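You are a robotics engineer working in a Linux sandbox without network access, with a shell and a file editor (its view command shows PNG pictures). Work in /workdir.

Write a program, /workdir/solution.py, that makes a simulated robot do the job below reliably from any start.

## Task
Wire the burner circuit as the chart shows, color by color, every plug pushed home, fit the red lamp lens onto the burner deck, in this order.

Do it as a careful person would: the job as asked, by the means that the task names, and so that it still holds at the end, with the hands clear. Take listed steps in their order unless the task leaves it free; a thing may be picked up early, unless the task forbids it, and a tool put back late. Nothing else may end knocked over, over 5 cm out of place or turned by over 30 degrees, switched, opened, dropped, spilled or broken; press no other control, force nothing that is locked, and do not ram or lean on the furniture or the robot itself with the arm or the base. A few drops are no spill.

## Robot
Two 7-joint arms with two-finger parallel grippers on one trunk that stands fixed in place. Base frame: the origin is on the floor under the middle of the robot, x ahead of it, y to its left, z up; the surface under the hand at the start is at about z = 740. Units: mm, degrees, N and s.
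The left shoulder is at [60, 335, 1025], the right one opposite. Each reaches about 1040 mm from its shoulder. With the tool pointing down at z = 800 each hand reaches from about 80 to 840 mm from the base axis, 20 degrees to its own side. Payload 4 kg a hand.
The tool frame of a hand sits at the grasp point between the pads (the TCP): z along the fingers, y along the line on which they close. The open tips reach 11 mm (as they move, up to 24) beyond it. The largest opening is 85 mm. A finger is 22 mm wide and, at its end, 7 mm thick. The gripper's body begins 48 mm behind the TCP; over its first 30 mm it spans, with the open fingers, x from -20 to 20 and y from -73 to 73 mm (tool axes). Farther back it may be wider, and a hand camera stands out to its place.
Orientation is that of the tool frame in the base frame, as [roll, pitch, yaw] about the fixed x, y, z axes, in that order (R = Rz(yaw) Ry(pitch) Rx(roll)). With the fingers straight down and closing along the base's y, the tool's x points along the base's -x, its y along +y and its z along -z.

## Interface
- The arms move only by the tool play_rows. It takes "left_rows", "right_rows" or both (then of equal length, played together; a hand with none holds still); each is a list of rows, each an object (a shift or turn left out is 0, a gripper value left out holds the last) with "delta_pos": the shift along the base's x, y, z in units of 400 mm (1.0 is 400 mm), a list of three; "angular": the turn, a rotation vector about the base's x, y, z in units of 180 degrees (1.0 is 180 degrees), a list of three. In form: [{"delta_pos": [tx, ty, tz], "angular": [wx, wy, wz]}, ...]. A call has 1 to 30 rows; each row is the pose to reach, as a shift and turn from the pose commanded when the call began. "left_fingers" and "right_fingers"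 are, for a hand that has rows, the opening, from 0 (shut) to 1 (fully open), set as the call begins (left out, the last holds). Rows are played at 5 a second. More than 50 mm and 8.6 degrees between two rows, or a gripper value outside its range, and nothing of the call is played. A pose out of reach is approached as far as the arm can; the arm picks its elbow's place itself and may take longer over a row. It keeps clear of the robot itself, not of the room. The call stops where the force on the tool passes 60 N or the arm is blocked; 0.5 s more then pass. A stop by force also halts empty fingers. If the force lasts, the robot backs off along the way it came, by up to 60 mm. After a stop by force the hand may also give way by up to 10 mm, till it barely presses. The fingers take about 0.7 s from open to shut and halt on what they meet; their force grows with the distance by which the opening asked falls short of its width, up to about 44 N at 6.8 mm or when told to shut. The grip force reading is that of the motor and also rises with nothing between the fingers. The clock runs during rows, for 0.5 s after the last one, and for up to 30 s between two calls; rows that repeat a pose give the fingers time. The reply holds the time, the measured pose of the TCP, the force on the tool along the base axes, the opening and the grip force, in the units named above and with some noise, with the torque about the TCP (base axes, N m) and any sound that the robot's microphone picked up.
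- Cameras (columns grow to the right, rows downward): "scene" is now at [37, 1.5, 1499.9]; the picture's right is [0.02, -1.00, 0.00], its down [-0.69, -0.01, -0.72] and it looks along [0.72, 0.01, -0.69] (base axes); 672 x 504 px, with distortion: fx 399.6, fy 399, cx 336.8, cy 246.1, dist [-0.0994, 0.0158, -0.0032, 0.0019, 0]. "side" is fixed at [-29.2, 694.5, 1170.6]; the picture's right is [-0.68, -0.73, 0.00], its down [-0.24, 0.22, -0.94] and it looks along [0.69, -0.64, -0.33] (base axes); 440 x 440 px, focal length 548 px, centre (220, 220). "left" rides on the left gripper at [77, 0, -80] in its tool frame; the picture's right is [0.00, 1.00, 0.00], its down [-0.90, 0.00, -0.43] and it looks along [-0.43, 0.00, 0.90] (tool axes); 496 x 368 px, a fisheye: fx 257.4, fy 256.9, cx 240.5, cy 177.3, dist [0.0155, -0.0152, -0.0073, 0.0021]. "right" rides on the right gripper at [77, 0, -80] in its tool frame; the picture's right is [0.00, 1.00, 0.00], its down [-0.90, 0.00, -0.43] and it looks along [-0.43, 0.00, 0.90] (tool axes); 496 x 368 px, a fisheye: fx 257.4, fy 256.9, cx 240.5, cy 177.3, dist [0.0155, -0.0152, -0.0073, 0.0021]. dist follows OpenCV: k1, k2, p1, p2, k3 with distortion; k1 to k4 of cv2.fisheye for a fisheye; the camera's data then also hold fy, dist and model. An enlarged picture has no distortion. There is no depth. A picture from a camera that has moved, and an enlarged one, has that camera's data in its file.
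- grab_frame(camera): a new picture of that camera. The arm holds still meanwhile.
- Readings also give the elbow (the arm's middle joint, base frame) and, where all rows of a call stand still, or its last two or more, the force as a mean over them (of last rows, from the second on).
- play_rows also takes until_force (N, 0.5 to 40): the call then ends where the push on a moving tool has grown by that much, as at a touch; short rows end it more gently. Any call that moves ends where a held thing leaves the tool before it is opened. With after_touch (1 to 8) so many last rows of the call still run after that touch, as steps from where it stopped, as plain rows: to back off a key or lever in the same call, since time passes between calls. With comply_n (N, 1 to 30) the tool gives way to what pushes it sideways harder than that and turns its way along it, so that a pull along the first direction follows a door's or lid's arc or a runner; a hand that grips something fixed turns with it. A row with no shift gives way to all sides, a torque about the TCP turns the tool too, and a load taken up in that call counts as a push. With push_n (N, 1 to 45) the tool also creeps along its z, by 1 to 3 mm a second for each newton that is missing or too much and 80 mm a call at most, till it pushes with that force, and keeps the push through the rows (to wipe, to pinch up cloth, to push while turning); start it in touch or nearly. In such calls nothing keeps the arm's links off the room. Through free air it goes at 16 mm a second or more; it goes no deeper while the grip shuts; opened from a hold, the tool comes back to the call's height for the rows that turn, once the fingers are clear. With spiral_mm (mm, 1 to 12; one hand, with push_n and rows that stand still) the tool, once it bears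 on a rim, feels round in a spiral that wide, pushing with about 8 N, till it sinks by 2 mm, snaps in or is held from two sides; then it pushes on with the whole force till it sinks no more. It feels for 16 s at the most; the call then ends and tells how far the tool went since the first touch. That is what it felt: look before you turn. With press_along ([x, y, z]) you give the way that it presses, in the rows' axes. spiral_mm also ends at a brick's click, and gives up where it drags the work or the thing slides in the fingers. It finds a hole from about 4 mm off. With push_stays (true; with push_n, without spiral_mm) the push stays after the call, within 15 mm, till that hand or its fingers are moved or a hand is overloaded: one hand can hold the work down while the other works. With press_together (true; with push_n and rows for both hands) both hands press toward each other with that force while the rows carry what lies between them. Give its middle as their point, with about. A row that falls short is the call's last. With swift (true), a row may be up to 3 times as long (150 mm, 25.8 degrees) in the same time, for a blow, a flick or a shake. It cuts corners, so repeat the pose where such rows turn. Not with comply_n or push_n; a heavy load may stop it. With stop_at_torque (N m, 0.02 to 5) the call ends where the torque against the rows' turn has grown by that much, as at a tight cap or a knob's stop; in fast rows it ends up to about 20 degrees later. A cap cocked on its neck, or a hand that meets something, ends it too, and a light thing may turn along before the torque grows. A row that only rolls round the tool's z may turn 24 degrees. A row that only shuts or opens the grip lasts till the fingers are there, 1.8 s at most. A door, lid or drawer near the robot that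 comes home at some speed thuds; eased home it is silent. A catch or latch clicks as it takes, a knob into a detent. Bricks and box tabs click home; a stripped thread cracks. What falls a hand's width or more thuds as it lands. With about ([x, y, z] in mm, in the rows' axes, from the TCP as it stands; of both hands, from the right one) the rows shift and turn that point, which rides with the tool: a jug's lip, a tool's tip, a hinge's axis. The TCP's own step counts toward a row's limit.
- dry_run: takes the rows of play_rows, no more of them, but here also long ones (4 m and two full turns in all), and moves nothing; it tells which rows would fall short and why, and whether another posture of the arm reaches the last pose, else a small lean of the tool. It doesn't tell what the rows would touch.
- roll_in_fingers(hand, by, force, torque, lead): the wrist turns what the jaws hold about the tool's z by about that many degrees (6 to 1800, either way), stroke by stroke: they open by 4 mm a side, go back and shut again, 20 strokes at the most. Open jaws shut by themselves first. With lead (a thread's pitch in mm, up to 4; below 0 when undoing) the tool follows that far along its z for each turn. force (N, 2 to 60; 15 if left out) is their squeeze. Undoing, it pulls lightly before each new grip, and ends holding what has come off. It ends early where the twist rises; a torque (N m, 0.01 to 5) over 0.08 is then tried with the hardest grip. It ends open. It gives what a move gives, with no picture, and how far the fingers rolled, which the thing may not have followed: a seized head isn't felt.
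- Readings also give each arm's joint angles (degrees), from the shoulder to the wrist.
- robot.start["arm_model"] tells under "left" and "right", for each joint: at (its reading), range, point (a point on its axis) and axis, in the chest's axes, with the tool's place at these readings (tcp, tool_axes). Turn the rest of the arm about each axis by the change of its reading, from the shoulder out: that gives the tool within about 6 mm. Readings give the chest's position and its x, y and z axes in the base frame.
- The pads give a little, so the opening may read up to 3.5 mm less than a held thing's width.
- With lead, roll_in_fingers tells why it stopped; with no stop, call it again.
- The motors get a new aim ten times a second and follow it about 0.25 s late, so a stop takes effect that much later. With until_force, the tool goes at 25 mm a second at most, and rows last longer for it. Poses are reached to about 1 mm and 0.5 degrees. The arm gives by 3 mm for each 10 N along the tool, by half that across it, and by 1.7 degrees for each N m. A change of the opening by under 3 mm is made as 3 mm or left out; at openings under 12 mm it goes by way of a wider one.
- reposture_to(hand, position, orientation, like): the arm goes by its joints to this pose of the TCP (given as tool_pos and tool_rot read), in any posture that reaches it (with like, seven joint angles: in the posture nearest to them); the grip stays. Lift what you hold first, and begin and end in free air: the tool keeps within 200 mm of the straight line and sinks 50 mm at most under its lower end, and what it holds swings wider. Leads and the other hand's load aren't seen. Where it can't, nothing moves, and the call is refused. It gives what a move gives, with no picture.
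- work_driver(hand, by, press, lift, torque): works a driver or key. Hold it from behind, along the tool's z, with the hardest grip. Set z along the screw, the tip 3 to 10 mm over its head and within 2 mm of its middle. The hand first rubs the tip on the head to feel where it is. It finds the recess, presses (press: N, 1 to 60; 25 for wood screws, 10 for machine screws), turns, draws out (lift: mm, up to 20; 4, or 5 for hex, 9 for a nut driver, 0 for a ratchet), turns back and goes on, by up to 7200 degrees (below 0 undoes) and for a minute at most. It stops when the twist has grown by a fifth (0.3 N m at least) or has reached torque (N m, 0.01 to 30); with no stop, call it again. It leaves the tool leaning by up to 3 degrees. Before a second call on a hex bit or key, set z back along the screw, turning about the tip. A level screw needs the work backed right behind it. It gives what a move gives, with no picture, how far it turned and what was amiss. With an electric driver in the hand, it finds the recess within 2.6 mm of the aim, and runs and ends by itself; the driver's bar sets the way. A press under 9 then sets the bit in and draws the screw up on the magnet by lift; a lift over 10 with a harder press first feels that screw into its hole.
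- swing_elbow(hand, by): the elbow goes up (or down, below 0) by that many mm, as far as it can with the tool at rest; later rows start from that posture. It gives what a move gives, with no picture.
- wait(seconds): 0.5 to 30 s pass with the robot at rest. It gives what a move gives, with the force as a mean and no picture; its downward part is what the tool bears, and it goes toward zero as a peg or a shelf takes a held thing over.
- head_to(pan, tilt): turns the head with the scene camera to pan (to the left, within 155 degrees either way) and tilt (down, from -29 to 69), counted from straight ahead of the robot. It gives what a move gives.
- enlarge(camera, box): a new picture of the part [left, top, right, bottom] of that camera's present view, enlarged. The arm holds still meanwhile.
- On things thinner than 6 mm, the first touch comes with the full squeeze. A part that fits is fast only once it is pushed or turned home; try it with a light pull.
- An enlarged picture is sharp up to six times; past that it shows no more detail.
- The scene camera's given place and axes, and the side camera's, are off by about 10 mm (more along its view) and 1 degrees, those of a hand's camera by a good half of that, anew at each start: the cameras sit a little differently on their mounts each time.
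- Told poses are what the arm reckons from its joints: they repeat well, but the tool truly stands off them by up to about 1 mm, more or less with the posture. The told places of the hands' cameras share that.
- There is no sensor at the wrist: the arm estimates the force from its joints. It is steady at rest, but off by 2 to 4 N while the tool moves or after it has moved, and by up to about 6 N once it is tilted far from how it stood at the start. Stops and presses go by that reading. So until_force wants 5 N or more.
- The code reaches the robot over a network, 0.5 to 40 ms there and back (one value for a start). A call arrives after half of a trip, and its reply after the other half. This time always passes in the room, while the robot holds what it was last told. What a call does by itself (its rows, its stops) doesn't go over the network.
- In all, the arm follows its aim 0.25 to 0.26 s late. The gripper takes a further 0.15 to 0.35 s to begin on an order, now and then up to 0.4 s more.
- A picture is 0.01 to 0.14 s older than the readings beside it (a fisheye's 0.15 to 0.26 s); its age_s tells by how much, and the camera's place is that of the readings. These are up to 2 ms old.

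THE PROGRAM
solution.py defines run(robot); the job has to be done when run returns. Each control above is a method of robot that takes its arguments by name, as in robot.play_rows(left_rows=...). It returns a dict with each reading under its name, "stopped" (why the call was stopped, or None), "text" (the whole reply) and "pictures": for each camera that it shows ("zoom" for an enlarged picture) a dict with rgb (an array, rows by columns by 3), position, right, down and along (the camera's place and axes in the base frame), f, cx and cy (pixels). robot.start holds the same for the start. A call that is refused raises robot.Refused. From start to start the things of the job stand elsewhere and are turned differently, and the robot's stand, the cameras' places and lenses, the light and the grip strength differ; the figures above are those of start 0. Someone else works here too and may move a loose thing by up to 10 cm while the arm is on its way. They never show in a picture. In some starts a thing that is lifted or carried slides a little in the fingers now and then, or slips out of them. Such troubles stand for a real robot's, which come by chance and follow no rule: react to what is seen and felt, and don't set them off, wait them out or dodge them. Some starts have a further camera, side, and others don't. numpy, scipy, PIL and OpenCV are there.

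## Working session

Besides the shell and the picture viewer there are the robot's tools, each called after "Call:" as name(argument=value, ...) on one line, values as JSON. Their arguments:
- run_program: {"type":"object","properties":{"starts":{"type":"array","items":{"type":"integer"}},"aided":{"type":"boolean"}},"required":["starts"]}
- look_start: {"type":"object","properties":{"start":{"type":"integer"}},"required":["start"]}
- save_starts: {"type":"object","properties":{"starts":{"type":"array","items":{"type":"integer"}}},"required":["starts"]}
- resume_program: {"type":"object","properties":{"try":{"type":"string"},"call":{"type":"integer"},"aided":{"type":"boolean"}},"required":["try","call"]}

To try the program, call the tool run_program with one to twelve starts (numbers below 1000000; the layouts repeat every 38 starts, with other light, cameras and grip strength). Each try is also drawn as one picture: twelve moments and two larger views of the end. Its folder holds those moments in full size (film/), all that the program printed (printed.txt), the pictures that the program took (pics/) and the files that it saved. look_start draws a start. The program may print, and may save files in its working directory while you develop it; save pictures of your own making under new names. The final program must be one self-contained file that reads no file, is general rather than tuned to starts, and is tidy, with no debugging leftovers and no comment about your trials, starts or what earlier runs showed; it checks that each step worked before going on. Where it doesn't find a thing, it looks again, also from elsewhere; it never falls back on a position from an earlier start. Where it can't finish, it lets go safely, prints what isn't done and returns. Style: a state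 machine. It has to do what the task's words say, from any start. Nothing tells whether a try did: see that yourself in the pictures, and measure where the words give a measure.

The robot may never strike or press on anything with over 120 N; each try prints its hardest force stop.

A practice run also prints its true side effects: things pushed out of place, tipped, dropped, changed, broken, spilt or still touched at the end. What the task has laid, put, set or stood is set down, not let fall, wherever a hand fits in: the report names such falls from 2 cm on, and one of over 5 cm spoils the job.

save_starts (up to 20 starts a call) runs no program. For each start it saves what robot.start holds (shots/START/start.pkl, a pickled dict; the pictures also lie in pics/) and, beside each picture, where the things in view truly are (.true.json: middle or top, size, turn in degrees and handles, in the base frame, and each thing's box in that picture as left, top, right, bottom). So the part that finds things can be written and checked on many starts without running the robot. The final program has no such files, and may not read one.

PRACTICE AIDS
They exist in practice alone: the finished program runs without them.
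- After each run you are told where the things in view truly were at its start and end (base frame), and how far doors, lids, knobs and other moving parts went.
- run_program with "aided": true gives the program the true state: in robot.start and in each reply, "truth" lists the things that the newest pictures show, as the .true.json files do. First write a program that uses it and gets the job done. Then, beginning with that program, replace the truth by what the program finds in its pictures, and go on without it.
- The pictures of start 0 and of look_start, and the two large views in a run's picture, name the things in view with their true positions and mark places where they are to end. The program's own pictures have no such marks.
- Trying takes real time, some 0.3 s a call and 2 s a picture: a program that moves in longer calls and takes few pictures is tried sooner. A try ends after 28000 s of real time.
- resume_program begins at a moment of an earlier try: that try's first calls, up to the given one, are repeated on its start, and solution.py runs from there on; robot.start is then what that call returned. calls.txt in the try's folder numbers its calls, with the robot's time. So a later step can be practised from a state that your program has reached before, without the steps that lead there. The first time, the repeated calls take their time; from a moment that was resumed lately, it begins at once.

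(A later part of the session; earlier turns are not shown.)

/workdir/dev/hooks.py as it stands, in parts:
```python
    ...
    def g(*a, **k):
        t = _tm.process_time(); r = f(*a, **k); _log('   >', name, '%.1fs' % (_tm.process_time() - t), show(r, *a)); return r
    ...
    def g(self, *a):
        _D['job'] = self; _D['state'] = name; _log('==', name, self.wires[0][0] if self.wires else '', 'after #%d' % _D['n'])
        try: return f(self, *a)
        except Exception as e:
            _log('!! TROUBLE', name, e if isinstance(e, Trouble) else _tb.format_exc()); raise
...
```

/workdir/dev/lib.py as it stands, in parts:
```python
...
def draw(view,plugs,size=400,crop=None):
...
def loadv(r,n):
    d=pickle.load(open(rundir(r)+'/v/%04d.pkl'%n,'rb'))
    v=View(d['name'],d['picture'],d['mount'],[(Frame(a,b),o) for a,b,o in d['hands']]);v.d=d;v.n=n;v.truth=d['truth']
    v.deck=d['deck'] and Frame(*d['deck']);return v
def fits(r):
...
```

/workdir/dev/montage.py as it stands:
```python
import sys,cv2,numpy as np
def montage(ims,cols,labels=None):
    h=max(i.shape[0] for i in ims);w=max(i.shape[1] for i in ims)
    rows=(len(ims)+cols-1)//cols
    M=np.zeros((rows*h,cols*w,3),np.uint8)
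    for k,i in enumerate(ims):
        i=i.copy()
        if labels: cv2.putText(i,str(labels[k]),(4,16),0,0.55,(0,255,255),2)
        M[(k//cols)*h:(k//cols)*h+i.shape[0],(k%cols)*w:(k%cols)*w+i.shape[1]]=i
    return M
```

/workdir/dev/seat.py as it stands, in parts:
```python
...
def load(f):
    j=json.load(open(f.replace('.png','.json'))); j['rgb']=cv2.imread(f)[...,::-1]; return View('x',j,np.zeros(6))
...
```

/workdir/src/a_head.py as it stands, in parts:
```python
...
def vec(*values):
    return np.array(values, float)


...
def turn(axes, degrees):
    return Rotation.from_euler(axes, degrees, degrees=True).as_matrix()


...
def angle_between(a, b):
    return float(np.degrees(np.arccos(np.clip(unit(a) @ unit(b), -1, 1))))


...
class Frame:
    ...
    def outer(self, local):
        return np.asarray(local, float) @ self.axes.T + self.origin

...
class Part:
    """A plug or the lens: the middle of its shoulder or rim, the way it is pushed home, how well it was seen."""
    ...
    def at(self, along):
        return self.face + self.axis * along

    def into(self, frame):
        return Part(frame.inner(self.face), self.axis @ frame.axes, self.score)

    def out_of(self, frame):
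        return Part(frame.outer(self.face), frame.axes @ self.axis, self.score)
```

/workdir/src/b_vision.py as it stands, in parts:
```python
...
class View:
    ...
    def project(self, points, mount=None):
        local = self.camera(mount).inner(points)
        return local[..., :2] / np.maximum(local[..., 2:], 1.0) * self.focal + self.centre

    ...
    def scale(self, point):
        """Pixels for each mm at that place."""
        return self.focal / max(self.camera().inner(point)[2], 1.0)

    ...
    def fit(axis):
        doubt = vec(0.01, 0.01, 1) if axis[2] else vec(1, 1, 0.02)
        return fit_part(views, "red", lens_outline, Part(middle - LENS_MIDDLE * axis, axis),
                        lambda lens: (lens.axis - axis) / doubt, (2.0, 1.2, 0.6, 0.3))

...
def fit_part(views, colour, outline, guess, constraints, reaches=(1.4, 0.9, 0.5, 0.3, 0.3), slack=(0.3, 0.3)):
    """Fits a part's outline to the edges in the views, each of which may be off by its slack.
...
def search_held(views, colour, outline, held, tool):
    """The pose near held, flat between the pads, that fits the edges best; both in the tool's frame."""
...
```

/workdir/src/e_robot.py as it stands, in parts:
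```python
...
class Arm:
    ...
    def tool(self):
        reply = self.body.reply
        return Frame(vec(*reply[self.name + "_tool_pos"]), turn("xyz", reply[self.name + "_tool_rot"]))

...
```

```bash
cd /workdir && cat dev/l1.py; echo ------; cat dev/lib.py; echo -----; cat dev/x_retry.py; echo ----; cat build.sh; echo ----; cat dev/unm2.py; ls; ls runs 2>/dev/null | tail -30; ls dev
```

```text
import sys; sys.path.insert(0,'/workdir/dev')
from lib import *
r='040_start102624'
F=fits(r); ims=[]
for ns in ((602,603),(617,618),(613,628)):
    for n in ns:
        v=loadv(r,n); ims.append(draw(v,F[n],450,17))
    for n in ns:
        v=loadv(r,n); I=draw(v,F[n],450,17); P=F[n][0]; c=v.project(P.at(-8)); rr=17*v.scale(P.face); k=450/(2*rr); o=c-rr
        ims.append((255*(cv2.warpAffine(np.clip(v.rgb[:,:,::-1],0,255).astype(np.uint8),np.array([[k,0,-o[0]*k],[0,k,-o[1]*k]]),(450,450),flags=cv2.INTER_CUBIC)/255)**0.6).astype(np.uint8))
cv2.imwrite('view/a.png',montage(ims,4))
------
import sys,glob,pickle,time,json
sys.path.insert(0,'/workdir/dev')
from montage import montage
for f in sorted(glob.glob('/workdir/src/*.py')): exec(compile(open(f).read(),f,'exec'))
np.set_printoptions(suppress=True,precision=2,linewidth=170)
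def draw(view,plugs,size=400,crop=None):
    I=np.clip(view.rgb[:,:,::-1],0,255).astype(np.uint8).copy()
    o=np.zeros(2);k=size/max(I.shape)
    if crop is not None and plugs:
        c=view.project(plugs[0].at(-8));r=crop*view.scale(plugs[0].face);o=c-r;k=size/(2*r)
    I=cv2.warpAffine(I,np.array([[k,0,-o[0]*k],[0,k,-o[1]*k]]),(size,size),flags=cv2.INTER_CUBIC)
    for p in plugs:
        P=(lens_outline if getattr(p,'lens',0) else plug_outline)(p,view.camera().origin)[0]
        for u,h in zip((view.project(P)-o)*k,view.hidden(P)):
            if abs(u).max()<5000: cv2.circle(I,(int(u[0]*8),int(u[1]*8)),8,(255,0,255) if h else (0,255,0),-1,cv2.LINE_AA,3)
    return I
def rundir(r):
    ds=sorted(glob.glob('/workdir/runs/*'))
    return ds[-1] if r=='-' else [d for d in ds if d.split('/')[-1].startswith(str(r))][0]
def loadv(r,n):
    d=pickle.load(open(rundir(r)+'/v/%04d.pkl'%n,'rb'))
    v=View(d['name'],d['picture'],d['mount'],[(Frame(a,b),o) for a,b,o in d['hands']]);v.d=d;v.n=n;v.truth=d['truth']
    v.deck=d['deck'] and Frame(*d['deck']);return v
def fits(r):
    out={}
    try:
      with open(rundir(r)+'/fits.pkl','rb') as f:
        while True:
            ns,ps,*l=pickle.load(f); P=[Part(*p) for p in ps]
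            for p in P: p.lens=l and l[0]
            for n in ns: out[n]=P
    except (EOFError,FileNotFoundError): return out
-----

_cu = Job.check_unmoved
def _force_retry(self, arm, view, marks):
    if not self.wires and not _D.get('retried'):
        _D['retried'] = 1
        raise Trouble("forced lens retry")
    _cu(self, arm, view, marks)
Job.check_unmoved = _force_retry
----
#!/bin/bash
# build.sh [final|extra.py]
cd /workdir
if [ "$1" = final ]; then cat src/*.py > solution.py; else cat src/*.py dev/hooks.py $1 > solution.py; fi
python -c "import ast;ast.parse(open('solution.py').read())" && python -m pyflakes solution.py 2>/dev/null | head
----
exec(open('/workdir/dev/lib.py').read())
import re,os
rng=np.random.default_rng(0)
def fit_held(v,colour,o,tool,known,doubt=0.2):
    def constraints(fit):
        local = fit.into(tool)
        return np.concatenate([(local.face - known.face) / vec(doubt, 0.6, doubt),(local.axis - known.axis) / vec(doubt / 30, 0.02, doubt / 30)])
    return fit_part([v],colour,o,known.out_of(tool),constraints,np.geomspace(0.6,0.3,5),(0.1,0.8)).into(tool)
out=[]
for d in sorted(glob.glob('/workdir/runs/03[46]_start*')+glob.glob('/workdir/runs/029_start*'))[int(sys.argv[1])::2]:
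    r=os.path.basename(d);F=fits(r)
    for l in open(d+'/log.txt'):
        m=re.search(r'fit_part \S+ \[(\d+)\] .* s([\d.]+)',l)
        if not m: continue
        n=int(m[1]); v=loadv(r,n)
        if v.d['state'] not in('fit_lens','insert_plug'): continue
        p=F[n][0]
        if not p.lens and float(m[2])>=0.65 and rng.random()>0.15: continue
        tool=v.hands[0 if v.name=='left' else 1][0]; o=lens_outline if p.lens else plug_outline; c=v.d['colour']; h=p.into(tool)
        res=[]
        for k in (0,1):
            a=rng.uniform(0,6.28)
            g=Part(h.face+k*2.5*vec(np.cos(a),0,np.sin(a)),turn('y',k*rng.uniform(-4,4))@h.axis)
            same=fit_held(v,c,o,tool,g); s=search_held([v],c,o,g,tool); now=fit_held(v,c,o,tool,s)
            marks=(LENS_MIDDLE,) if p.lens else (0,-BODY_LENGTH)
            def dist(a,b):
                A,B=(tool.outer([q.at(t) for t in marks]) for q in (a,b)); return abs(v.project(A)-v.project(B)).max()/v.scale(A[0])
            res+=[same.score,now.score,dist(g,s),dist(g,h)]
        out.append((r,n,bool(p.lens),res))
pickle.dump(out,open(f'/tmp/u{sys.argv[1]}.pkl','wb'))
build.sh
dev
pics
runs
shots
solution.py
src
src_v1
src_v2
src_v3
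src_v4
src_v5
src_v6
start0
view
036_start66
037_start19000
037_start22801
037_start26602
037_start30403
037_start34204
037_start38005
037_start41806
037_start45609
037_start49410
037_start53211
037_start57012
037_start60813
038_start102624
038_start19000
038_start64614
038_start68415
038_start72216
038_start76017
038_start79818
038_start83619
038_start87420
038_start91221
038_start95022
038_start98823
039_start79818
040_start102624
040_start54
040_start72216
040_start79818
b1.py
b2.py
ba0.pkl
ba0.py
base.py
c1.py
cal.py
cal2.py
cal3.py
chart.py
col.py
cramp.py
ed.py
ends.py
fake.py
fitl.py
fk.sh
hooks.py
hues.pkl
hues.py
hues2.py
insp.py
k2.py
k3.py
k4.py
k5.py
k6.py
k7.py
kin.py
l1.py
last.py
lay.py
lg.sh
lib.py
m2.py
meas.py
mkfault.py
montage.py
p1.py
p2.py
p3.py
pushes.py
seat.py
seat2.py
solution_037.py
solution_038.py
sum.sh
sv.py
t2.py
t3.py
t4.py
t5.py
t6.py
u1.py
unm.py
unm2.py
v9.py
x_behind.py
x_fault.py
x_lens2.py
x_retry.py
x_side.py
zs.py
```

```bash
cd /workdir && python dev/l1.py && grep -n "fit_lens\|lens" runs/040_start102624/log.txt | tail -60 | cut -c1-220; cat dev/hooks.py
```

```text
576:== find_lens  after #558
579:   > lens_spots 0.0s 563 [([553.0, 137.0, 739.0], 0.62), ([564.0, 204.0, 739.0], 0.54)]
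580:   > lens_spots 0.0s 566 [([441.0, -212.0, 739.0], 0.88)]
581:   > lens_spots 0.0s 569 [([442.0, -212.0, 739.0], 0.88), ([558.0, 141.0, 739.0], 0.55), ([558.0, 204.0, 739.0], 0.48)]
582:== inspect_lens  after #569
585:   > lens_spots 0.1s 572 [([441.0, -211.0, 739.0], 0.9)]
588:   > lens_spots 0.0s 576 [([439.0, -213.0, 739.0], 0.9)]
590:== lift_lens  after #577
596:== fit_lens  after #582
611:!! TROUBLE fit_lens forced lens retry
613:== fit_lens  after #598
629:!! TROUBLE fit_lens the lens has moved in the fingers
631:== fit_lens  after #613
664:!! TROUBLE fit_lens the lens did not go home
674:== find_lens  after #657
678:   > lens_spots 0.0s 663 [([735.0, 173.0, 739.0], 0.91), ([552.0, 136.0, 739.0], 0.63), ([560.0, 203.0, 739.0], 0.51)]
679:   > lens_spots 0.0s 666 []
680:   > lens_spots 0.0s 669 [([553.0, 139.0, 739.0], 0.66), ([557.0, 204.0, 739.0], 0.5)]
681:== inspect_lens  after #669
684:   > lens_spots 0.0s 672 [([735.0, 171.0, 739.0], 0.69)]
687:   > lens_spots 0.0s 676 [([733.0, 173.0, 739.0], 0.36)]
697:== turn_lens  after #677
714:== find_lens  after #696
717:   > lens_spots 0.0s 701 [([551.0, 136.0, 739.0], 0.64), ([566.0, 205.0, 739.0], 0.57)]
718:   > lens_spots 0.0s 704 []
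719:   > lens_spots 0.0s 707 [([382.0, 34.0, 739.0], 0.87), ([554.0, 203.0, 739.0], 0.6), ([555.0, 140.0, 739.0], 0.57)]
720:== inspect_lens  after #707
723:   > lens_spots 0.0s 710 [([383.0, 35.0, 739.0], 0.87)]
726:   > lens_spots 0.0s 714 [([380.0, 34.0, 739.0], 0.94)]
728:== lift_lens  after #715
735:== fit_lens  after #721


# ================= development hooks (not part of the final program) =================
import pickle as _pk, time as _tm, traceback as _tb, os as _os
np.set_printoptions(suppress=True, precision=1, linewidth=200)
_D = dict(n=0, truth=[], job=None, pic=0)
def _log(*a):
    with open('log.txt', 'a') as f: print(*a, file=f)
_call = Body.call
def _hcall(self, control, **kw):
    _D['n'] += 1
    try: r = _call(self, control, **kw)
    except Trouble as e:
        _log('  #%d REFUSED' % _D['n'], e); raise
    if control in ('enlarge', 'grab_frame'):
        _D['truth'] = r.get('truth', []); _D['pic'] = r['pictures'].get('zoom'); return r
    if control == 'head_to': return r
    ex = {k[:40]: str(v)[:70] for k, v in r.items() if k not in self.robot.start and 'allow' not in k and 'mean force' not in k and 'stops so far' not in k}
    s = '  #%d %.0fs %s' % (_D['n'], r['clock'], control[:4])
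    for arm in self.arms:
        if arm.name + '_rows' in kw or kw.get('hand') == arm.name or (control == 'wait' and arm.held is not None):
            s += ' %s%s F%s w%.1f' % (arm.name[0].upper(), arm.tool.origin, arm.force.round(), arm.opening)
            s += ' sw%.0f' % arm.swivel
            if control in ('reposture_to', 'swing_elbow') or any('reach' in k for k in r): s += ' q%s' % np.round(r[arm.name + '_joint angles']).astype(int)
            elif arm.held is not None and (arm.upright or not _D['job'].wires):
                d = arm.held.out_of(arm.tool).face - (_D['job'].socket(arm) if _D['job'].wires else _D['job'].deck.outer(LAMP))
                if length(d) < 35: s += ' REL%s' % d
    _log(s, {k: v for k, v in kw.items() if k in ('until_force', 'push_n', 'spiral_mm')} or '', ex or '', 'STOP ' + str(r['stopped'])[:60] if r['stopped'] else '')
    return r
Body.call = _hcall
_look = Body.look
def _hlook(self, name, point, radius):
    v = _look(self, name, point, radius); v.n = _D['n']; v.truth = _D['truth']
    _os.makedirs('v', exist_ok=True)
    _pk.dump(dict(name=name, picture=_D['pic'], mount=v.mount.copy(), truth=v.truth, point=point,
                  hands=[(t.origin, t.axes, o) for t, o in v.hands], state=_D.get('state'),
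                  colour=_D['job'].colour, seated=set(_D['job'].seated),
                  deck=None if _D['job'].deck is None else (_D['job'].deck.origin, _D['job'].deck.axes)), open('v/%04d.pkl' % v.n, 'wb'))
    return v
Body.look = _hlook
def _vs(view, colour, p):
    T = [t for t in view.truth if t['name'] == colour + ' bullet plug']
    s = '%s tilt %.1f az %.0f s%.2f' % (p.at(-9), angle_between(p.axis, -UP), azimuth_of(p.axis), p.score)
    if T:
        t = min(T, key=lambda t: length(p.at(-9) - t['centre'])); s += ' err%s truetilt %d' % (p.at(-9) - t['centre'], t['tilt'])
    return s
def _wrap(name, show):
    f = globals()[name]
    def g(*a, **k):
        t = _tm.process_time(); r = f(*a, **k); _log('   >', name, '%.1fs' % (_tm.process_time() - t), show(r, *a)); return r
    globals()[name] = g
def _keep(views, r, lens=False):
    with open('fits.pkl', 'ab') as f: _pk.dump(([v.n for v in views], [(p.face, p.axis, p.score) for p in r], lens), f)
    return [v.n for v in views]
_wrap('fit_part', lambda r, views, c, o, *a: '%s %s' % (_keep(views, [r], o is lens_outline), _vs(views[-1], c if o is plug_outline else 'none', r)))
_wrap('lens_spots', lambda r, view, *a: '%s %s' % (view.n, [(p.face.round().tolist(), round(p.score, 2)) for p in r[:3]]))
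_wrap('hanging_plug', lambda r, views, c, *a: r and '%s %s' % ([v.n for v in views], _vs(views[-1], c, r)))
_wrap('lying_plugs', lambda r, view, c, *a: '%s %s' % (_keep([view], r), ' | '.join(_vs(view, c, p) for p in r[:3])))
_wrap('find_deck', lambda r, *a: r and (r.origin, azimuth_of(r.axes[:, 0])))
_wrap('adjust', lambda r, s, d, m: (r[0].origin, round(azimuth_of(r[0].axes[:, 0]), 2), round(r[1], 2), [len(x[1]) for x in s], m))
_wrap('socket_shift', lambda r, v, *a: (v.n, r))
def _state(name):
    f = getattr(Job, name)
    def g(self, *a):
        _D['job'] = self; _D['state'] = name; _log('==', name, self.wires[0][0] if self.wires else '', 'after #%d' % _D['n'])
        try: return f(self, *a)
        except Exception as e:
            _log('!! TROUBLE', name, e if isinstance(e, Trouble) else _tb.format_exc()); raise
    g.__name__ = name; setattr(Job, name, g)
for _n in 'survey calibrate locate_chart find_wire inspect_wire grasp_wire lay_wire check_work turn_lens lift_wire catch_plug change_over measure_plugs insert_plug check_wires hang_wire unplug reseat recover find_lens inspect_lens raise_lens lift_lens fit_lens check_lens give_up finish'.split():
    if hasattr(Job, _n): _state(_n)
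_wrap('find_chart', lambda r, v, d: (d.inner(r.origin), round((azimuth_of(r.axes[:, 0]) + 180) % 360 - 180, 1)))
```

View /workdir/view/a.png

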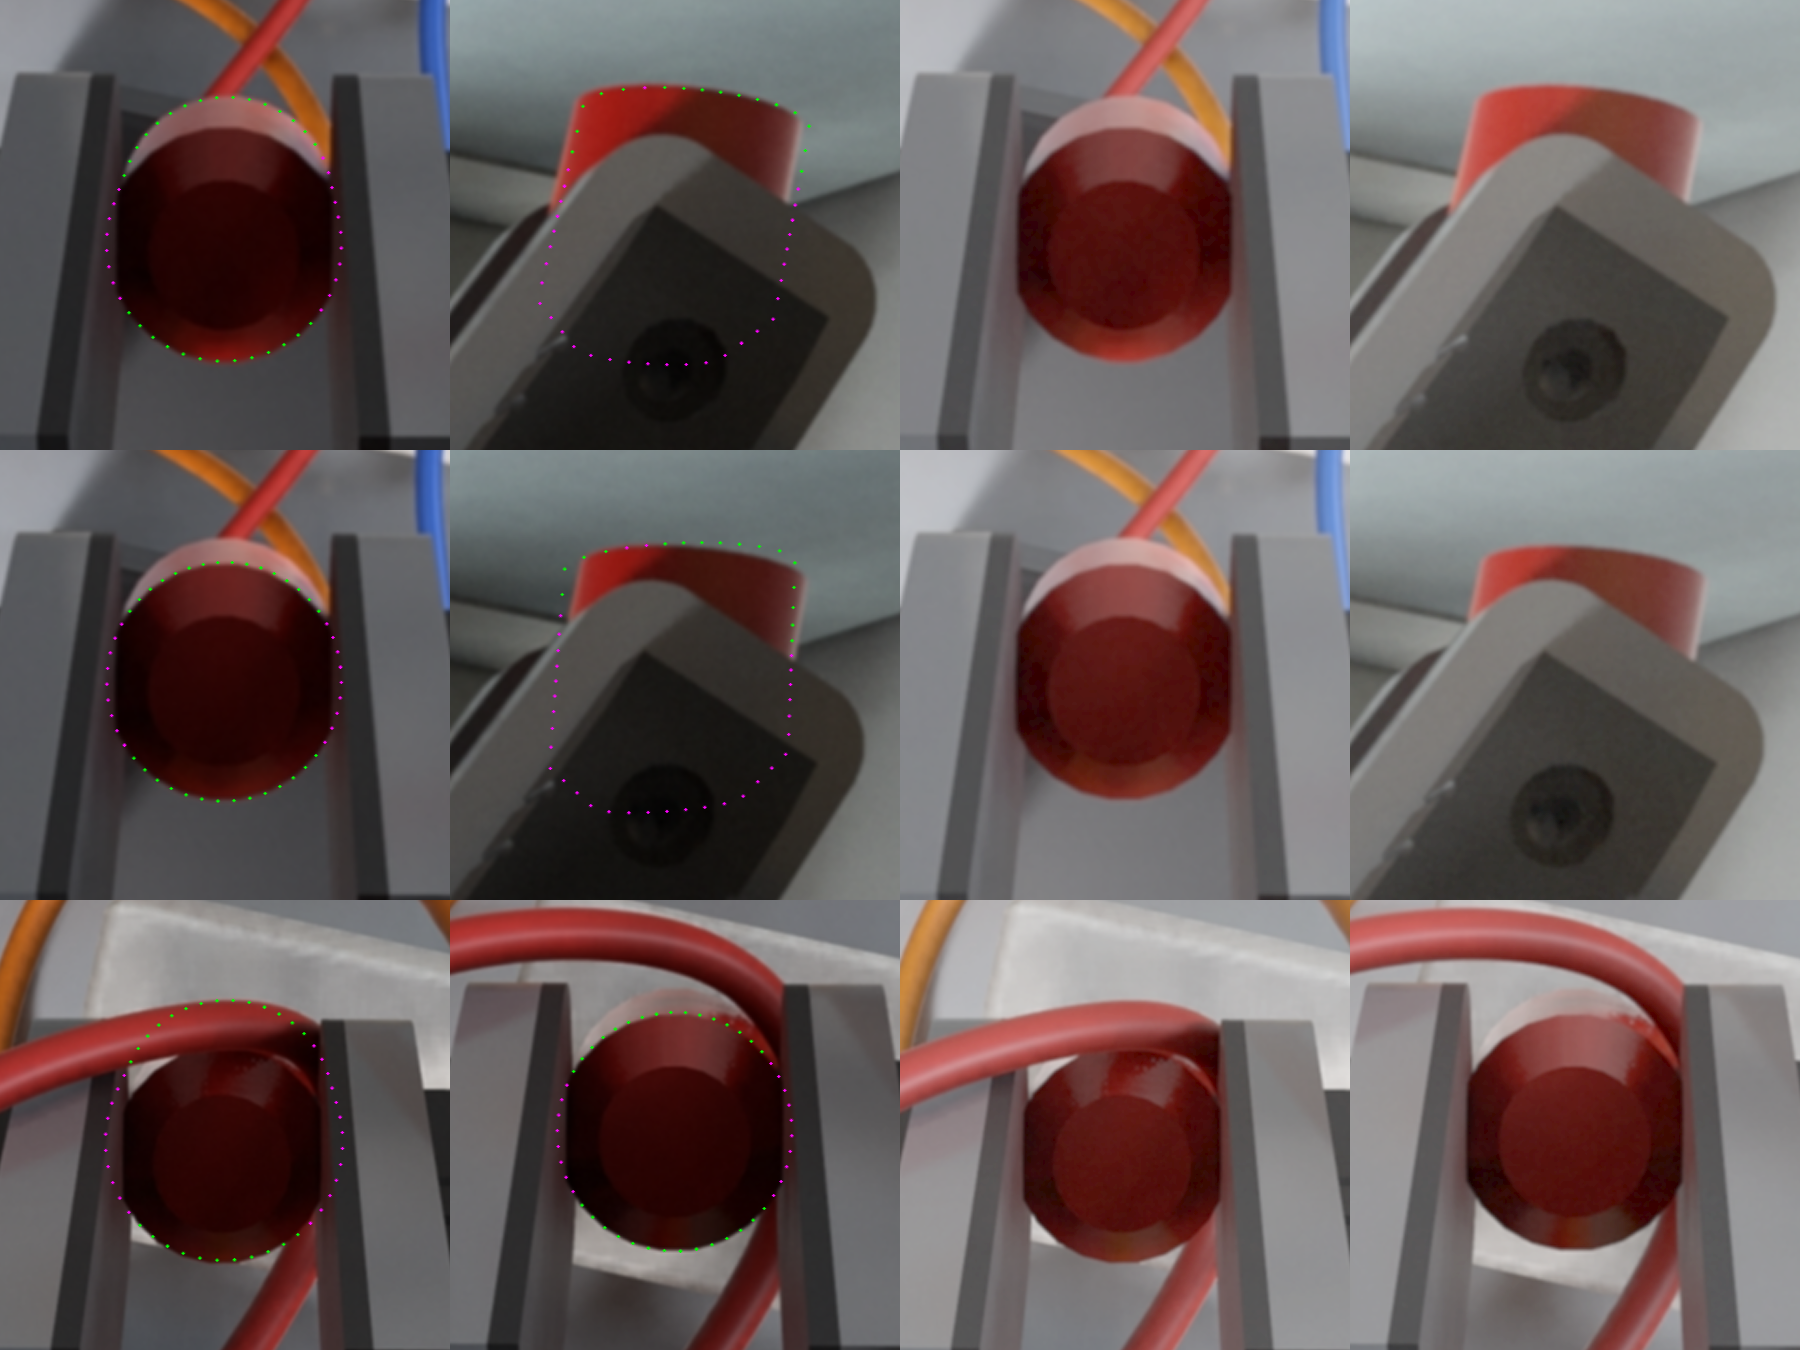

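```bash
cd /workdir && cat > dev/l2.py <<'E'
import sys; sys.path.insert(0,'/workdir/dev')
from lib import *
import re,os
items=[]
for d in sorted(glob.glob('/workdir/runs/*')):
    if not os.path.exists(d+'/log.txt') or int(os.path.basename(d)[:3])<26: continue
    r=os.path.basename(d);F=fits(r);st=''
    for l in open(d+'/log.txt'):
        if l.startswith('=='): st=l.split()[1]
        m=re.search(r'fit_part \S+ \[(\d+)(?:, (\d+))?\] .* tilt ([\d.]+) .* s([\d.]+)',l)
        if m and st=='fit_lens': items.append((r,int(m[1]),m[2] and int(m[2]),float(m[3]),float(m[4])))
pickle.dump(items,open('/tmp/lens_items.pkl','wb'))
two=[i for i in items if i[2]]; one=[i for i in items if not i[2]]
print(len(two),len(one))
for i in two: print(i)
ims=[]
for r,a,b,t,s in two:
    F=fits(r)
    for n in (a,b):
        I=draw(loadv(r,n),F[n],190,15); cv2.putText(I,f'{r[:3]}/{r[9:]} {s}',(2,12),0,0.4,(255,255,0),1); ims.append(I)
cv2.imwrite('view/a.png',montage(ims[-80:],10))
E
python dev/l2.py
```

```text
56 50
('028_start31', 632, 633, 0.9, 0.97)
('028_start9', 632, 633, 0.6, 0.91)
('029_start18', 564, 565, 0.6, 0.87)
('029_start20', 572, 573, 0.4, 1.0)
('029_start22', 564, 565, 0.5, 0.82)
('029_start22', 594, 595, 0.5, 0.88)
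('029_start22', 623, 624, 0.5, 0.85)
('029_start22', 653, 654, 3.0, 0.88)
('029_start22', 683, 684, 11.6, 0.8)
('029_start22', 747, 748, 0.5, 0.9)
('029_start24', 568, 569, 0.9, 0.83)
('029_start24', 598, 599, 2.5, 0.71)
('029_start24', 613, 614, 2.3, 0.0)
('029_start24', 689, 690, 0.7, 0.62)
('029_start24', 755, 756, 0.8, 0.8)
('029_start24', 785, 786, 1.5, 0.81)
('029_start24', 815, 816, 0.7, 0.86)
('029_start24', 845, 846, 0.8, 0.93)
('029_start26', 566, 567, 0.5, 0.94)
('029_start28', 581, 582, 0.5, 0.92)
('029_start33', 570, 571, 0.4, 1.0)
('029_start34', 572, 573, 1.2, 0.81)
('030_start22', 59, 60, 1.0, 0.93)
('030_start24', 58, 59, 0.4, 1.0)
('030_start33', 59, 60, 0.4, 0.96)
('030_start34', 58, 59, 0.4, 1.0)
('031_start22', 59, 60, 0.6, 0.91)
('031_start24', 58, 59, 1.1, 0.83)
('031_start6', 58, 59, 0.6, 0.82)
('034_start48', 570, 571, 0.5, 0.94)
('034_start49', 561, 562, 0.4, 0.97)
('034_start49', 576, 577, 1.0, 0.97)
('034_start50', 561, 562, 0.2, 0.94)
('034_start51', 566, 567, 0.3, 0.9)
('034_start53', 562, 563, 0.5, 0.97)
('034_start54', 564, 565, 0.4, 0.83)
('034_start60', 564, 565, 1.0, 0.88)
('034_start62', 569, 570, 1.1, 0.88)
('036_start1005', 567, 568, 0.4, 0.94)
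('036_start2033', 586, 587, 1.8, 0.93)
('036_start64', 569, 570, 0.3, 0.94)
('036_start66', 566, 567, 0.2, 0.89)
('036_start66', 580, 581, 0.1, 1.0)
('036_start66', 594, 595, 0.2, 1.0)
('036_start66', 608, 609, 0.1, 0.83)
('036_start66', 622, 623, 0.0, 0.89)
('040_start102624', 586, 587, 0.3, 0.82)
('040_start102624', 602, 603, 0.2, 0.88)
('040_start102624', 617, 618, 8.5, 0.47)
('040_start102624', 725, 726, 0.3, 0.88)
('040_start54', 580, 581, 0.3, 0.93)
('040_start54', 595, 596, 0.1, 0.92)
('040_start72216', 579, 580, 0.2, 0.93)
('040_start72216', 594, 595, 0.5, 0.93)
('040_start79818', 581, 582, 0.4, 0.81)
('040_start79818', 597, 598, 0.2, 0.82)
```

View /workdir/view/a.png

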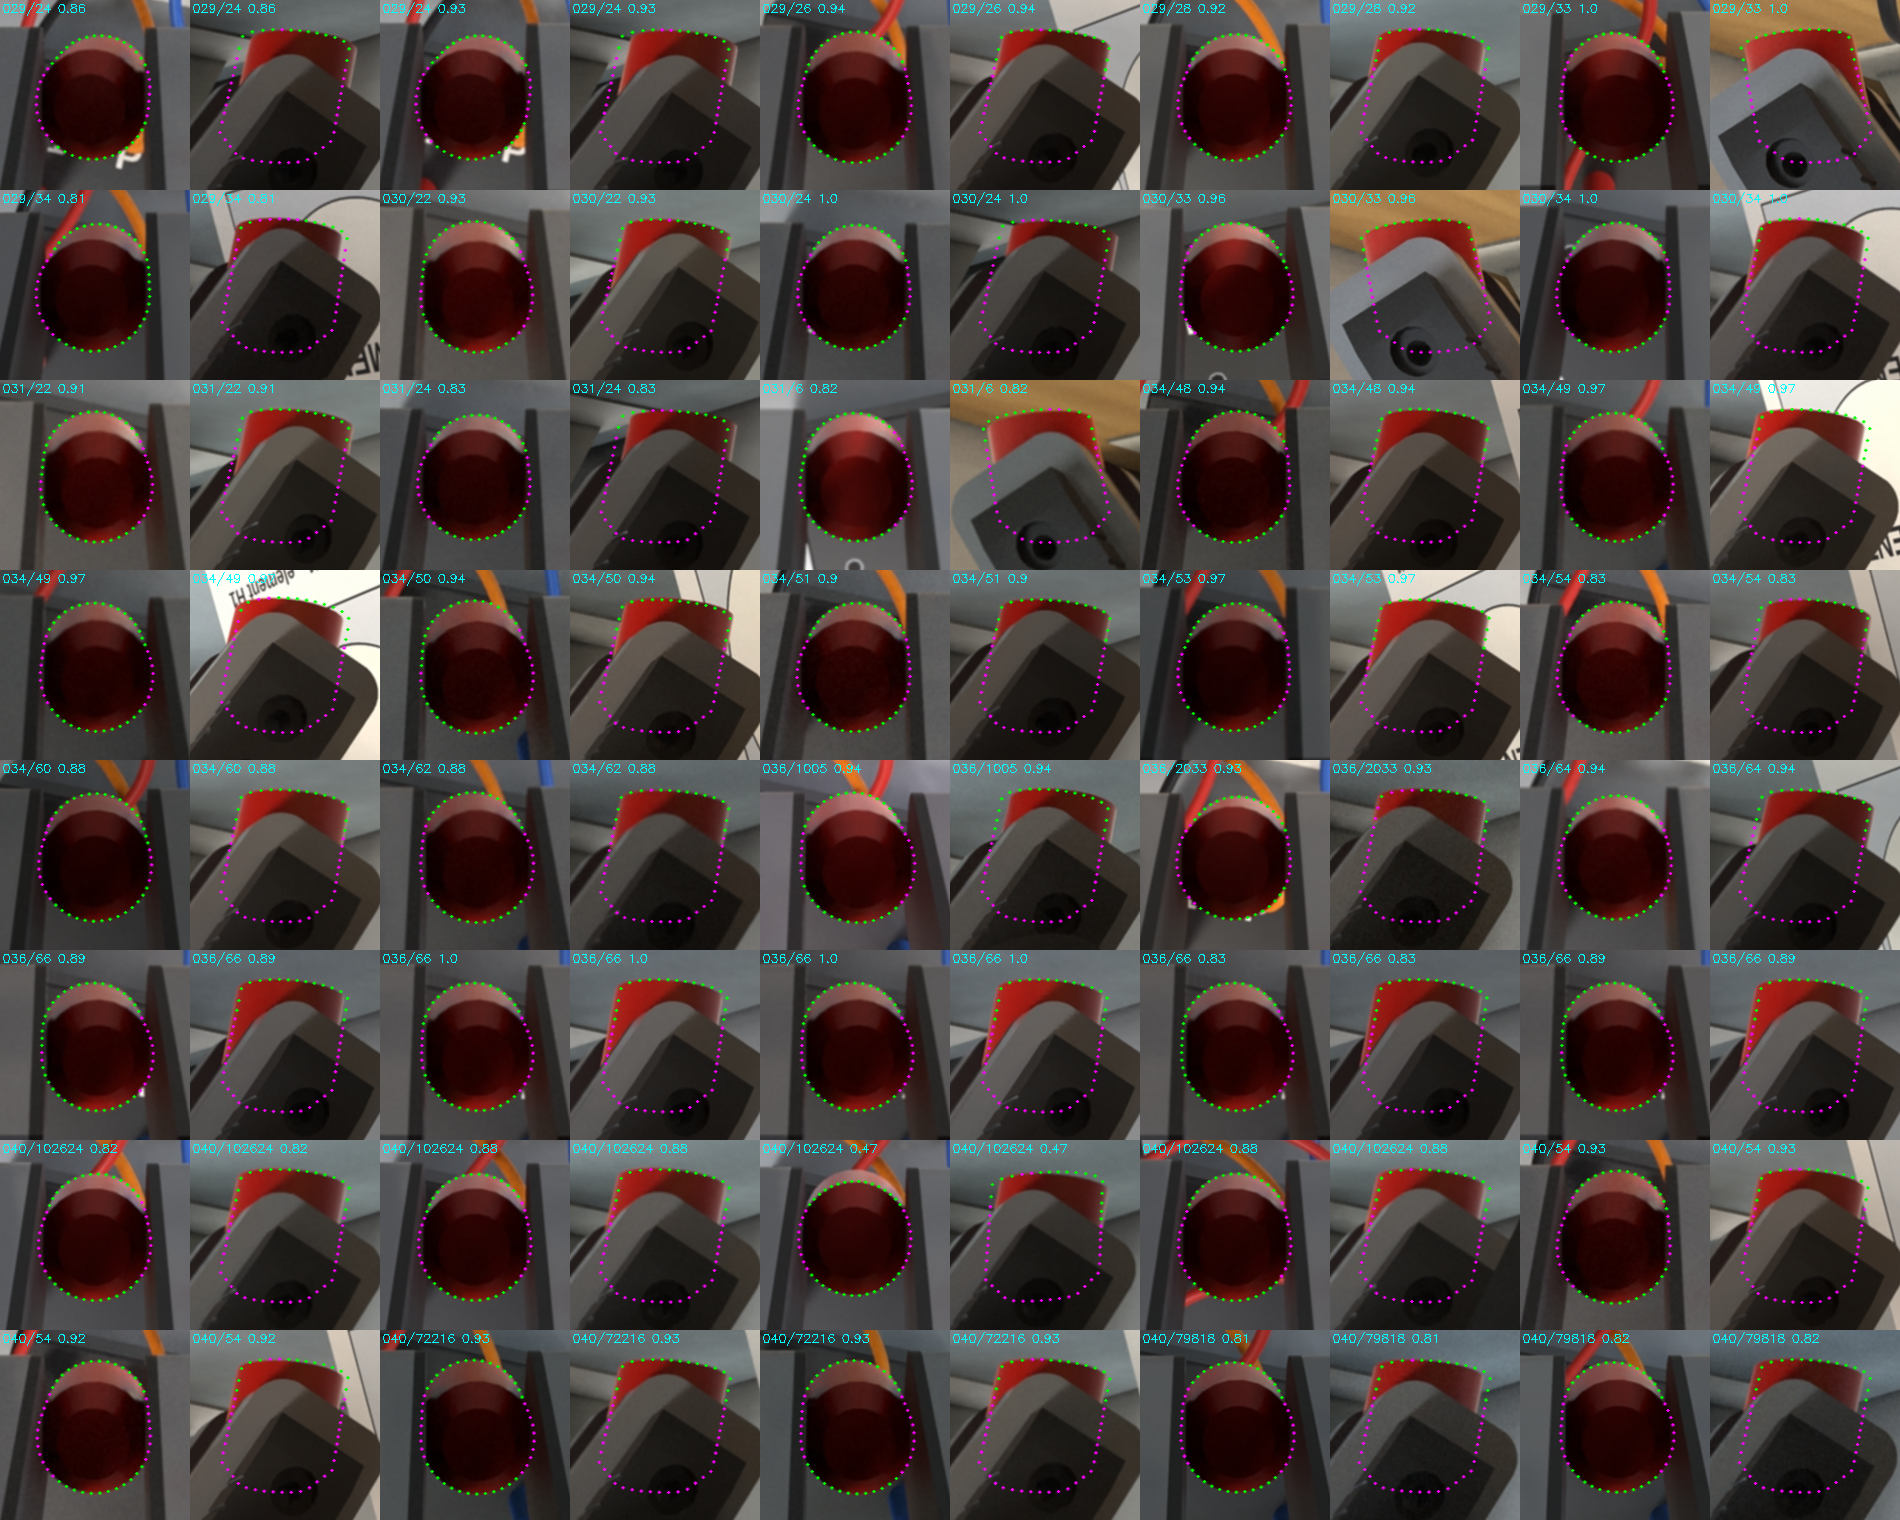

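```bash
cd /workdir && sed -n 631,674p runs/040_start102624/log.txt | cut -c1-200
cat > dev/l3.py <<'E'
import sys; sys.path.insert(0,'/workdir/dev')
from lib import *
items=pickle.load(open('/tmp/lens_items.pkl','rb'))
def fit_held(views,tool,known,doubt):
    def constraints(fit):
        local = fit.into(tool)
        return np.concatenate([(local.face - known.face) / vec(doubt, 0.6, doubt),(local.axis - known.axis) / vec(doubt / 30, 0.02, doubt / 30)])
    return fit_part(views,'red',lens_outline,known.out_of(tool),constraints,np.geomspace(max(0.6*doubt,0.6),0.3,5),(0.1,0.8)).into(tool)
rng=np.random.default_rng(0)
prev=None
for r,a,b,t,s in items:
    F=fits(r); v=loadv(r,a); tool=v.hands[0 if v.name=='left' else 1][0]; h=F[a][0].into(tool)
    if b:
        if prev and prev[0]==r:
            views=[v,loadv(r,b)]; k=fit_held(views,tool,prev[1],2.0)
            print(r,a,'logged s',s,'from known s%.2f'%k.score,'diff',k.face-h.face,'%.1f'%angle_between(k.axis,h.axis),'| moved',h.face-prev[1].face)
        prev=(r,h)
    elif prev and prev[0]==r:
        out=[]
        for k in (0,1,1):
            al=rng.uniform(0,6.28); g=prev[1]; g=Part(g.face+k*2.5*vec(np.cos(al),0,np.sin(al)),turn('y',k*rng.uniform(-4,4))@g.axis)
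            same=fit_held([v],tool,g,0.2); now=search_held([v],'red',lens_outline,g,tool); ns=fit_held([v],tool,now,0.2).score
            def dist(m,p=now):
                A,B=(tool.outer(q.at(m)) for q in (g,p)); return abs(v.project(A)-v.project(B)).max()/v.scale(A)
            out.append('s%.2f n%.2f mid%.1f cap%.1f true%.1f'%(same.score,ns,dist(-8),dist(-14),dist(-14,prev[1])))
        if int(r[:3])>=34: print('    ',r,a,' | '.join(out))
E
python dev/l3.py
```

```text
== fit_lens  after #613
  #614 889s play R[542.2 102.7 938.6] F[-1. -0.  1.] w15.6 sw63   
  #615 889s play R[542.2 103.2 962.5] F[-0.  2. -1.] w15.6 sw63   
  #616 892s play L[575.1 220.9 968.2] F[-1. -0.  1.] w20.1 sw112 R[574.9 113.4 967.9] F[-1.  2. -1.] w15.6 sw65   
   > fit_part 0.3s [617, 618] [583.3 115.  946.5] tilt 8.5 az 191 s0.47
  #619 894s play L[419.8 324.6 969.3] F[-1. -1.  2.] w20.1 sw125   
  #620 897s play R[574.8 112.8 848.4] F[-0.  1.  0.] w15.6 sw60   
  #621 899s play R[575.2 113.2 820.2] F[0. 4. 3.] w15.6 sw59 REL[-15.9   0.6  14. ] {'until_force': 8}  
  #622 900s play R[595.1 112.6 819. ] F[-4.  2.  1.] w15.6 sw60 REL[ 4.2  0.1 12.8]   
  #623 901s play R[591.2 117.  818.8] F[-1.  1.  0.] w15.6 sw60 REL[ 0.3  4.4 12.7]   
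  #624 902s play R[587.5 112.1 818.8] F[-1.  1.  1.] w15.6 sw59 REL[-3.4 -0.4 12.7]   
  #625 903s play R[590.4 107.8 819. ] F[-2.  2.  1.] w15.6 sw59 REL[-0.5 -4.7 12.8]   
  #626 904s play R[595.2 112.9 818.8] F[-3.  2.  1.] w15.6 sw59 REL[ 4.3  0.3 12.6]   
  #627 905s play R[591.3 112.2 819.3] F[-0.  0.  0.] w15.6 sw59 REL[ 0.4 -0.4 13.2]   
   > fit_part 0.1s [628] [602.7 114.2 799.4] tilt 0.5 az 81 s0.97
  #629 908s play R[591.2 112.5 807.7] F[-2. -0.  7.] w15.6 sw59 REL[ 0.3 -0.2  1.6] {'push_n': 7}  
  #630 910s play R[590.9 112.4 806.5] F[-2.  0. 18.] w15.6 sw58 REL[ 0.3 -0.1  0.5] {'push_n': 18}  
  #631 912s play R[590.8 112.4 806.2] F[-1. -1. 28.] w15.6 sw58 REL[ 0.6 -0.1  0.4] {'push_n': 28}  
  #632 915s play R[591.3 112.8 809.4] F[-2.  2.  2.] w15.6 sw58 REL[0.3 0.1 3.2] {'push_n': 2}  
  #633 917s play R[591.3 112.9 809.5] F[-2.  3.  2.] w22.4 sw58 REL[0.3 0.2 3.3]   
  #634 918s play R[598.1 113.7 824.8] F[-3.  1. -0.] w22.4 sw58 REL[ 7.1  0.8 18.6]   
  #635 920s play R[598.1 113.7 824.8] F[-2.  0.  1.] w2.4 sw58 REL[ 6.9  0.7 18.5]   
  #636 922s play R[597.9 114.4 814.3] F[-2.  1.  8.] w2.4 sw57 REL[6.9 1.4 8.1] {'push_n': 7}  
  #637 925s play R[597.6 114.1 814.2] F[-4.  1. 19.] w2.4 sw57 REL[6.9 1.3 8.2] {'push_n': 20}  
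  #638 927s play R[597.3 113.8 814.2] F[-3. -1. 33.] w2.4 sw57 REL[7.  1.1 8.3] {'push_n': 32}  
  #639 930s play R[596.9 113.6 814.1] F[-1. -1. 44.] w2.4 sw56 REL[7.  1.1 8.4] {'push_n': 45}  
  #640 932s play R[596.8 113.5 814.1] F[ 0.  0. 45.] w2.4 sw56 REL[7.  1.1 8.5] {'push_n': 45}  
  #641 934s play R[597.6 114.  814.3] F[-2.  0.  3.] w2.4 sw56 REL[6.4 1.  8.1] {'push_n': 2}  
  #642 936s play R[598.6 114.2 813.5] F[-2.  2.  1.] w21.9 sw56 REL[7.4 1.2 7.3]   
  #643 937s play R[591.8 112.7 806.9] F[0. 2. 1.] w22.4 sw56 REL[ 0.9 -0.2  0.7]   
  #644 938s play R[591.2 112.5 807.9] F[-0.  2.  1.] w22.4 sw56 REL[ 0.3 -0.4  1.7]   
  #645 940s play R[591.3 112.6 808. ] F[-2. -0.  1.] w5.3 sw56 REL[ 0.4 -0.3  1.8]   
  #646 942s play R[590.9 113.6 838.6] F[0. 0. 1.] w2.4 sw55 REL[-0.   0.6 32.4]   
!! TROUBLE fit_lens the lens did not go home
== recover  after #646
  #650 944s play R[582.6 116.9 892.1] F[-10.   3.  -8.] w2.4 sw56   
  #651 947s play R[476.3  57.4 880. ] F[  9.  15. -11.] w2.4 sw51  {'stopped in row 8 (right hand)': 'the force on the tool passed its limit at 78 N (the readings are from '} STOP stopped in row 8 (ri
  #652 949s play R[434.7  79.5 848.4] F[18. 12. -2.] w2.4 sw48  {'stopped in row 6 (right hand)': 'the arm was blocked; the commanded pose is now the measured one'} STOP stopped in row 6 (right hand):
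  #653 951s play R[439.1  77.6 843.4] F[6. 6. 0.] w2.4 sw47 {'until_force': 6} {'stopped in row 4 (right hand)': 'the force on the tool changed by as much as was asked; the commanded p'} STOP stopped 
  #654 954s play R[441.9  77.9 844.3] F[-1.  2. -0.] w40.5 sw47   
  #655 955s play R[449.   75.7 877.9] F[-2.  1.  1.] w40.5 sw46   
  #656 957s play R[449.   75.7 878. ] F[-2.  1.  0.] w30.4 sw46   
  #657 958s play R[466.   74.3 913.9] F[-1.  1.  0.] w30.4 sw45   
== find_lens  after #657
029_start22 594 logged s 0.88 from known s0.88 diff [ 0.07 -0.02 -0.1 ] 0.1 | moved [ 0.14 -0.01  0.78]
029_start22 623 logged s 0.85 from known s0.85 diff [ 0.04 -0.02 -0.06] 0.1 | moved [0.63 0.21 0.81]
029_start22 653 logged s 0.88 from known s0.00 diff [-2.59 -0.14  3.26] 1.0 | moved [ 4.91 -0.11 -1.35]
029_start22 683 logged s 0.8 from known s0.00 diff [ 3.44 -0.09 -5.73] 7.1 | moved [-3.05 -0.04  4.85]
029_start22 747 logged s 0.9 from known s0.62 diff [1.26 0.4  0.61] 7.7 | moved [-1.72 -0.34 -4.39]
029_start24 598 logged s 0.71 from known s0.71 diff [ 0.03 -0.   -0.09] 0.3 | moved [-0.51  0.36  0.19]
029_start24 613 logged s 0.0 from known s0.11 diff [-1.45 -0.1  10.08] 2.7 | moved [  2.5    0.1  -11.49]
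029_start24 689 logged s 0.62 from known s0.00 diff [ 3.06 -0.07 -8.82] 4.0 | moved [-1.05 -0.44  9.79]
029_start24 755 logged s 0.8 from known s0.80 diff [ 0.12 -0.01 -0.25] 0.4 | moved [-1.28 -0.28  0.74]
029_start24 785 logged s 0.81 from known s0.81 diff [ 0.08 -0.04 -0.13] 0.2 | moved [-1.12  0.27  0.77]
029_start24 815 logged s 0.86 from known s0.86 diff [-0.06 -0.12  0.04] 0.4 | moved [ 0.04  0.43 -0.34]
029_start24 845 logged s 0.93 from known s0.93 diff [ 0.    0.01 -0.  ] 0.0 | moved [-0.34 -0.06 -0.56]
     034_start48 581 s0.89 n0.58 mid0.1 cap0.3 true0.0 | s0.86 n0.86 mid0.5 cap0.5 true0.9 | s0.93 n0.61 mid0.3 cap0.6 true0.2
     034_start49 573 s0.57 n0.09 mid1.6 cap3.2 true0.0 | s0.52 n0.10 mid0.7 cap2.6 true0.9 | s0.03 n0.09 mid2.7 cap4.6 true0.6
034_start49 576 logged s 0.97 from known s0.97 diff [ 0.01  0.   -0.01] 0.0 | moved [ 0.02 -0.09  0.02]
     034_start49 587 s0.77 n0.17 mid1.4 cap2.7 true0.0 | s0.74 n0.26 mid1.2 cap2.8 true0.7 | s0.21 n0.51 mid2.2 cap2.5 true1.3
     034_start50 572 s0.79 n0.79 mid0.0 cap0.0 true0.0 | s0.24 n0.67 mid2.9 cap3.3 true3.3 | s0.41 n0.85 mid0.7 cap0.8 true0.5
     034_start51 579 s0.97 n0.27 mid1.2 cap3.6 true0.0 | s0.10 n0.08 mid3.5 cap6.0 true2.2 | s0.24 n0.25 mid0.5 cap2.0 true1.3
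     034_start53 573 s1.00 n0.40 mid1.4 cap3.7 true0.0 | s0.43 n0.41 mid1.2 cap1.1 true2.6 | s0.06 n0.37 mid3.5 cap5.9 true2.1
     034_start54 575 s0.90 n0.90 mid0.0 cap0.1 true0.0 | s0.12 n0.90 mid1.7 cap1.9 true1.6 | s0.07 n0.82 mid1.8 cap1.9 true1.5
     034_start60 576 s0.94 n0.50 mid1.8 cap3.5 true0.0 | s0.31 n0.54 mid2.5 cap3.0 true1.2 | s0.19 n0.50 mid0.6 cap1.8 true1.7
     034_start62 581 s0.90 n0.86 mid0.1 cap0.1 true0.0 | s0.14 n0.50 mid3.1 cap4.7 true2.4 | s0.21 n0.70 mid2.2 cap2.4 true2.5
     036_start1005 578 s0.66 n0.73 mid1.5 cap1.2 true0.0 | s0.40 n0.68 mid0.8 cap1.0 true2.0 | s0.40 n0.75 mid1.1 cap1.5 true2.8
     036_start2033 598 s0.97 n0.66 mid0.6 cap1.8 true0.0 | s0.48 n0.86 mid1.4 cap1.8 true0.5 | s0.28 n0.61 mid2.0 cap1.9 true1.8
     036_start64 580 s0.84 n0.80 mid0.4 cap1.2 true0.0 | s0.52 n0.39 mid0.7 cap1.7 true0.0 | s0.45 n0.53 mid1.3 cap1.2 true1.4
     036_start66 577 s0.57 n0.11 mid1.6 cap3.5 true0.0 | s0.35 n0.28 mid0.6 cap1.6 true2.0 | s0.22 n0.11 mid0.7 cap1.3 true2.6
036_start66 580 logged s 1.0 from known s1.00 diff [0.02 0.   0.02] 0.2 | moved [-0.13 -0.11  0.04]
     036_start66 591 s0.49 n0.08 mid2.0 cap4.0 true0.0 | s0.12 n0.19 mid3.5 cap5.7 true1.6 | s0.06 n0.49 mid2.7 cap2.8 true2.8
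036_start66 594 logged s 1.0 from known s1.00 diff [0.02 0.   0.01] 0.1 | moved [0.07 0.09 0.17]
     036_start66 605 s0.42 n0.31 mid1.7 cap3.9 true0.0 | s0.35 n0.28 mid0.8 cap2.9 true0.8 | s0.35 n0.28 mid0.8 cap2.8 true0.9
036_start66 608 logged s 0.83 from known s0.83 diff [0.01 0.   0.02] 0.2 | moved [-0.09  0.17 -0.09]
     036_start66 619 s0.47 n0.34 mid1.6 cap3.9 true0.0 | s0.20 n0.34 mid3.8 cap5.9 true1.8 | s0.41 n0.15 mid1.3 cap3.0 true0.1
036_start66 622 logged s 0.89 from known s0.89 diff [0.02 0.   0.02] 0.2 | moved [-0.03 -0.12 -0.11]
     036_start66 633 s0.47 n0.25 mid1.3 cap3.3 true0.0 | s0.36 n0.33 mid0.5 cap1.5 true1.7 | s0.52 n0.33 mid2.0 cap3.6 true1.1
040_start102624 602 logged s 0.88 from known s0.82 diff [ 0.01 -0.    0.04] 0.2 | moved [ 0.32  0.32 -0.06]
     040_start102624 613 s0.34 n0.76 mid2.6 cap2.5 true0.0 | s0.30 n0.32 mid3.3 cap3.6 true0.5 | s0.32 n0.75 mid3.2 cap3.2 true0.4
     040_start102624 613 s0.34 n0.76 mid2.6 cap2.5 true0.0 | s0.07 n0.20 mid4.6 cap4.9 true1.6 | s0.19 n0.77 mid1.2 cap1.2 true0.1
040_start102624 617 logged s 0.47 from known s0.47 diff [ 0.03 -0.04  0.07] 0.3 | moved [-0.33 -0.29 -0.11]
     040_start102624 628 s0.97 n0.93 mid0.2 cap0.1 true0.0 | s0.16 n0.87 mid2.4 cap2.4 true2.1 | s0.52 n0.66 mid0.9 cap0.8 true1.4
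040_start102624 725 logged s 0.88 from known s1.00 diff [-0.04  0.01 -0.05] 0.5 | moved [ 0.23 -0.01 -0.43]
     040_start102624 737 s0.93 n0.17 mid1.0 cap2.2 true0.0 | s0.54 n0.43 mid2.4 cap4.1 true0.9 | s0.50 n0.37 mid1.6 cap2.9 true2.6
040_start54 595 logged s 0.92 from known s0.92 diff [-0.    0.    0.01] 0.1 | moved [0.16 0.21 0.02]
     040_start54 606 s1.00 n0.56 mid1.8 cap3.9 true0.0 | s0.50 n1.00 mid0.2 cap0.2 true0.4 | s0.97 n0.97 mid1.0 cap1.0 true0.6
040_start72216 594 logged s 0.93 from known s0.87 diff [ 0.01 -0.    0.08] 0.5 | moved [-0.01  0.18 -0.06]
     040_start72216 605 s0.93 n0.93 mid0.3 cap0.4 true0.0 | s0.50 n0.38 mid1.5 cap4.0 true0.4 | s0.11 n0.57 mid1.9 cap2.0 true1.5
040_start79818 597 logged s 0.82 from known s0.82 diff [ 0.06 -0.01 -0.02] 0.3 | moved [-0.12 -0.01  0.54]
     040_start79818 608 s0.71 n0.03 mid1.8 cap3.4 true0.0 | s0.26 n0.07 mid3.9 cap5.7 true1.7 | s0.41 n0.11 mid0.7 cap1.2 true2.9
```

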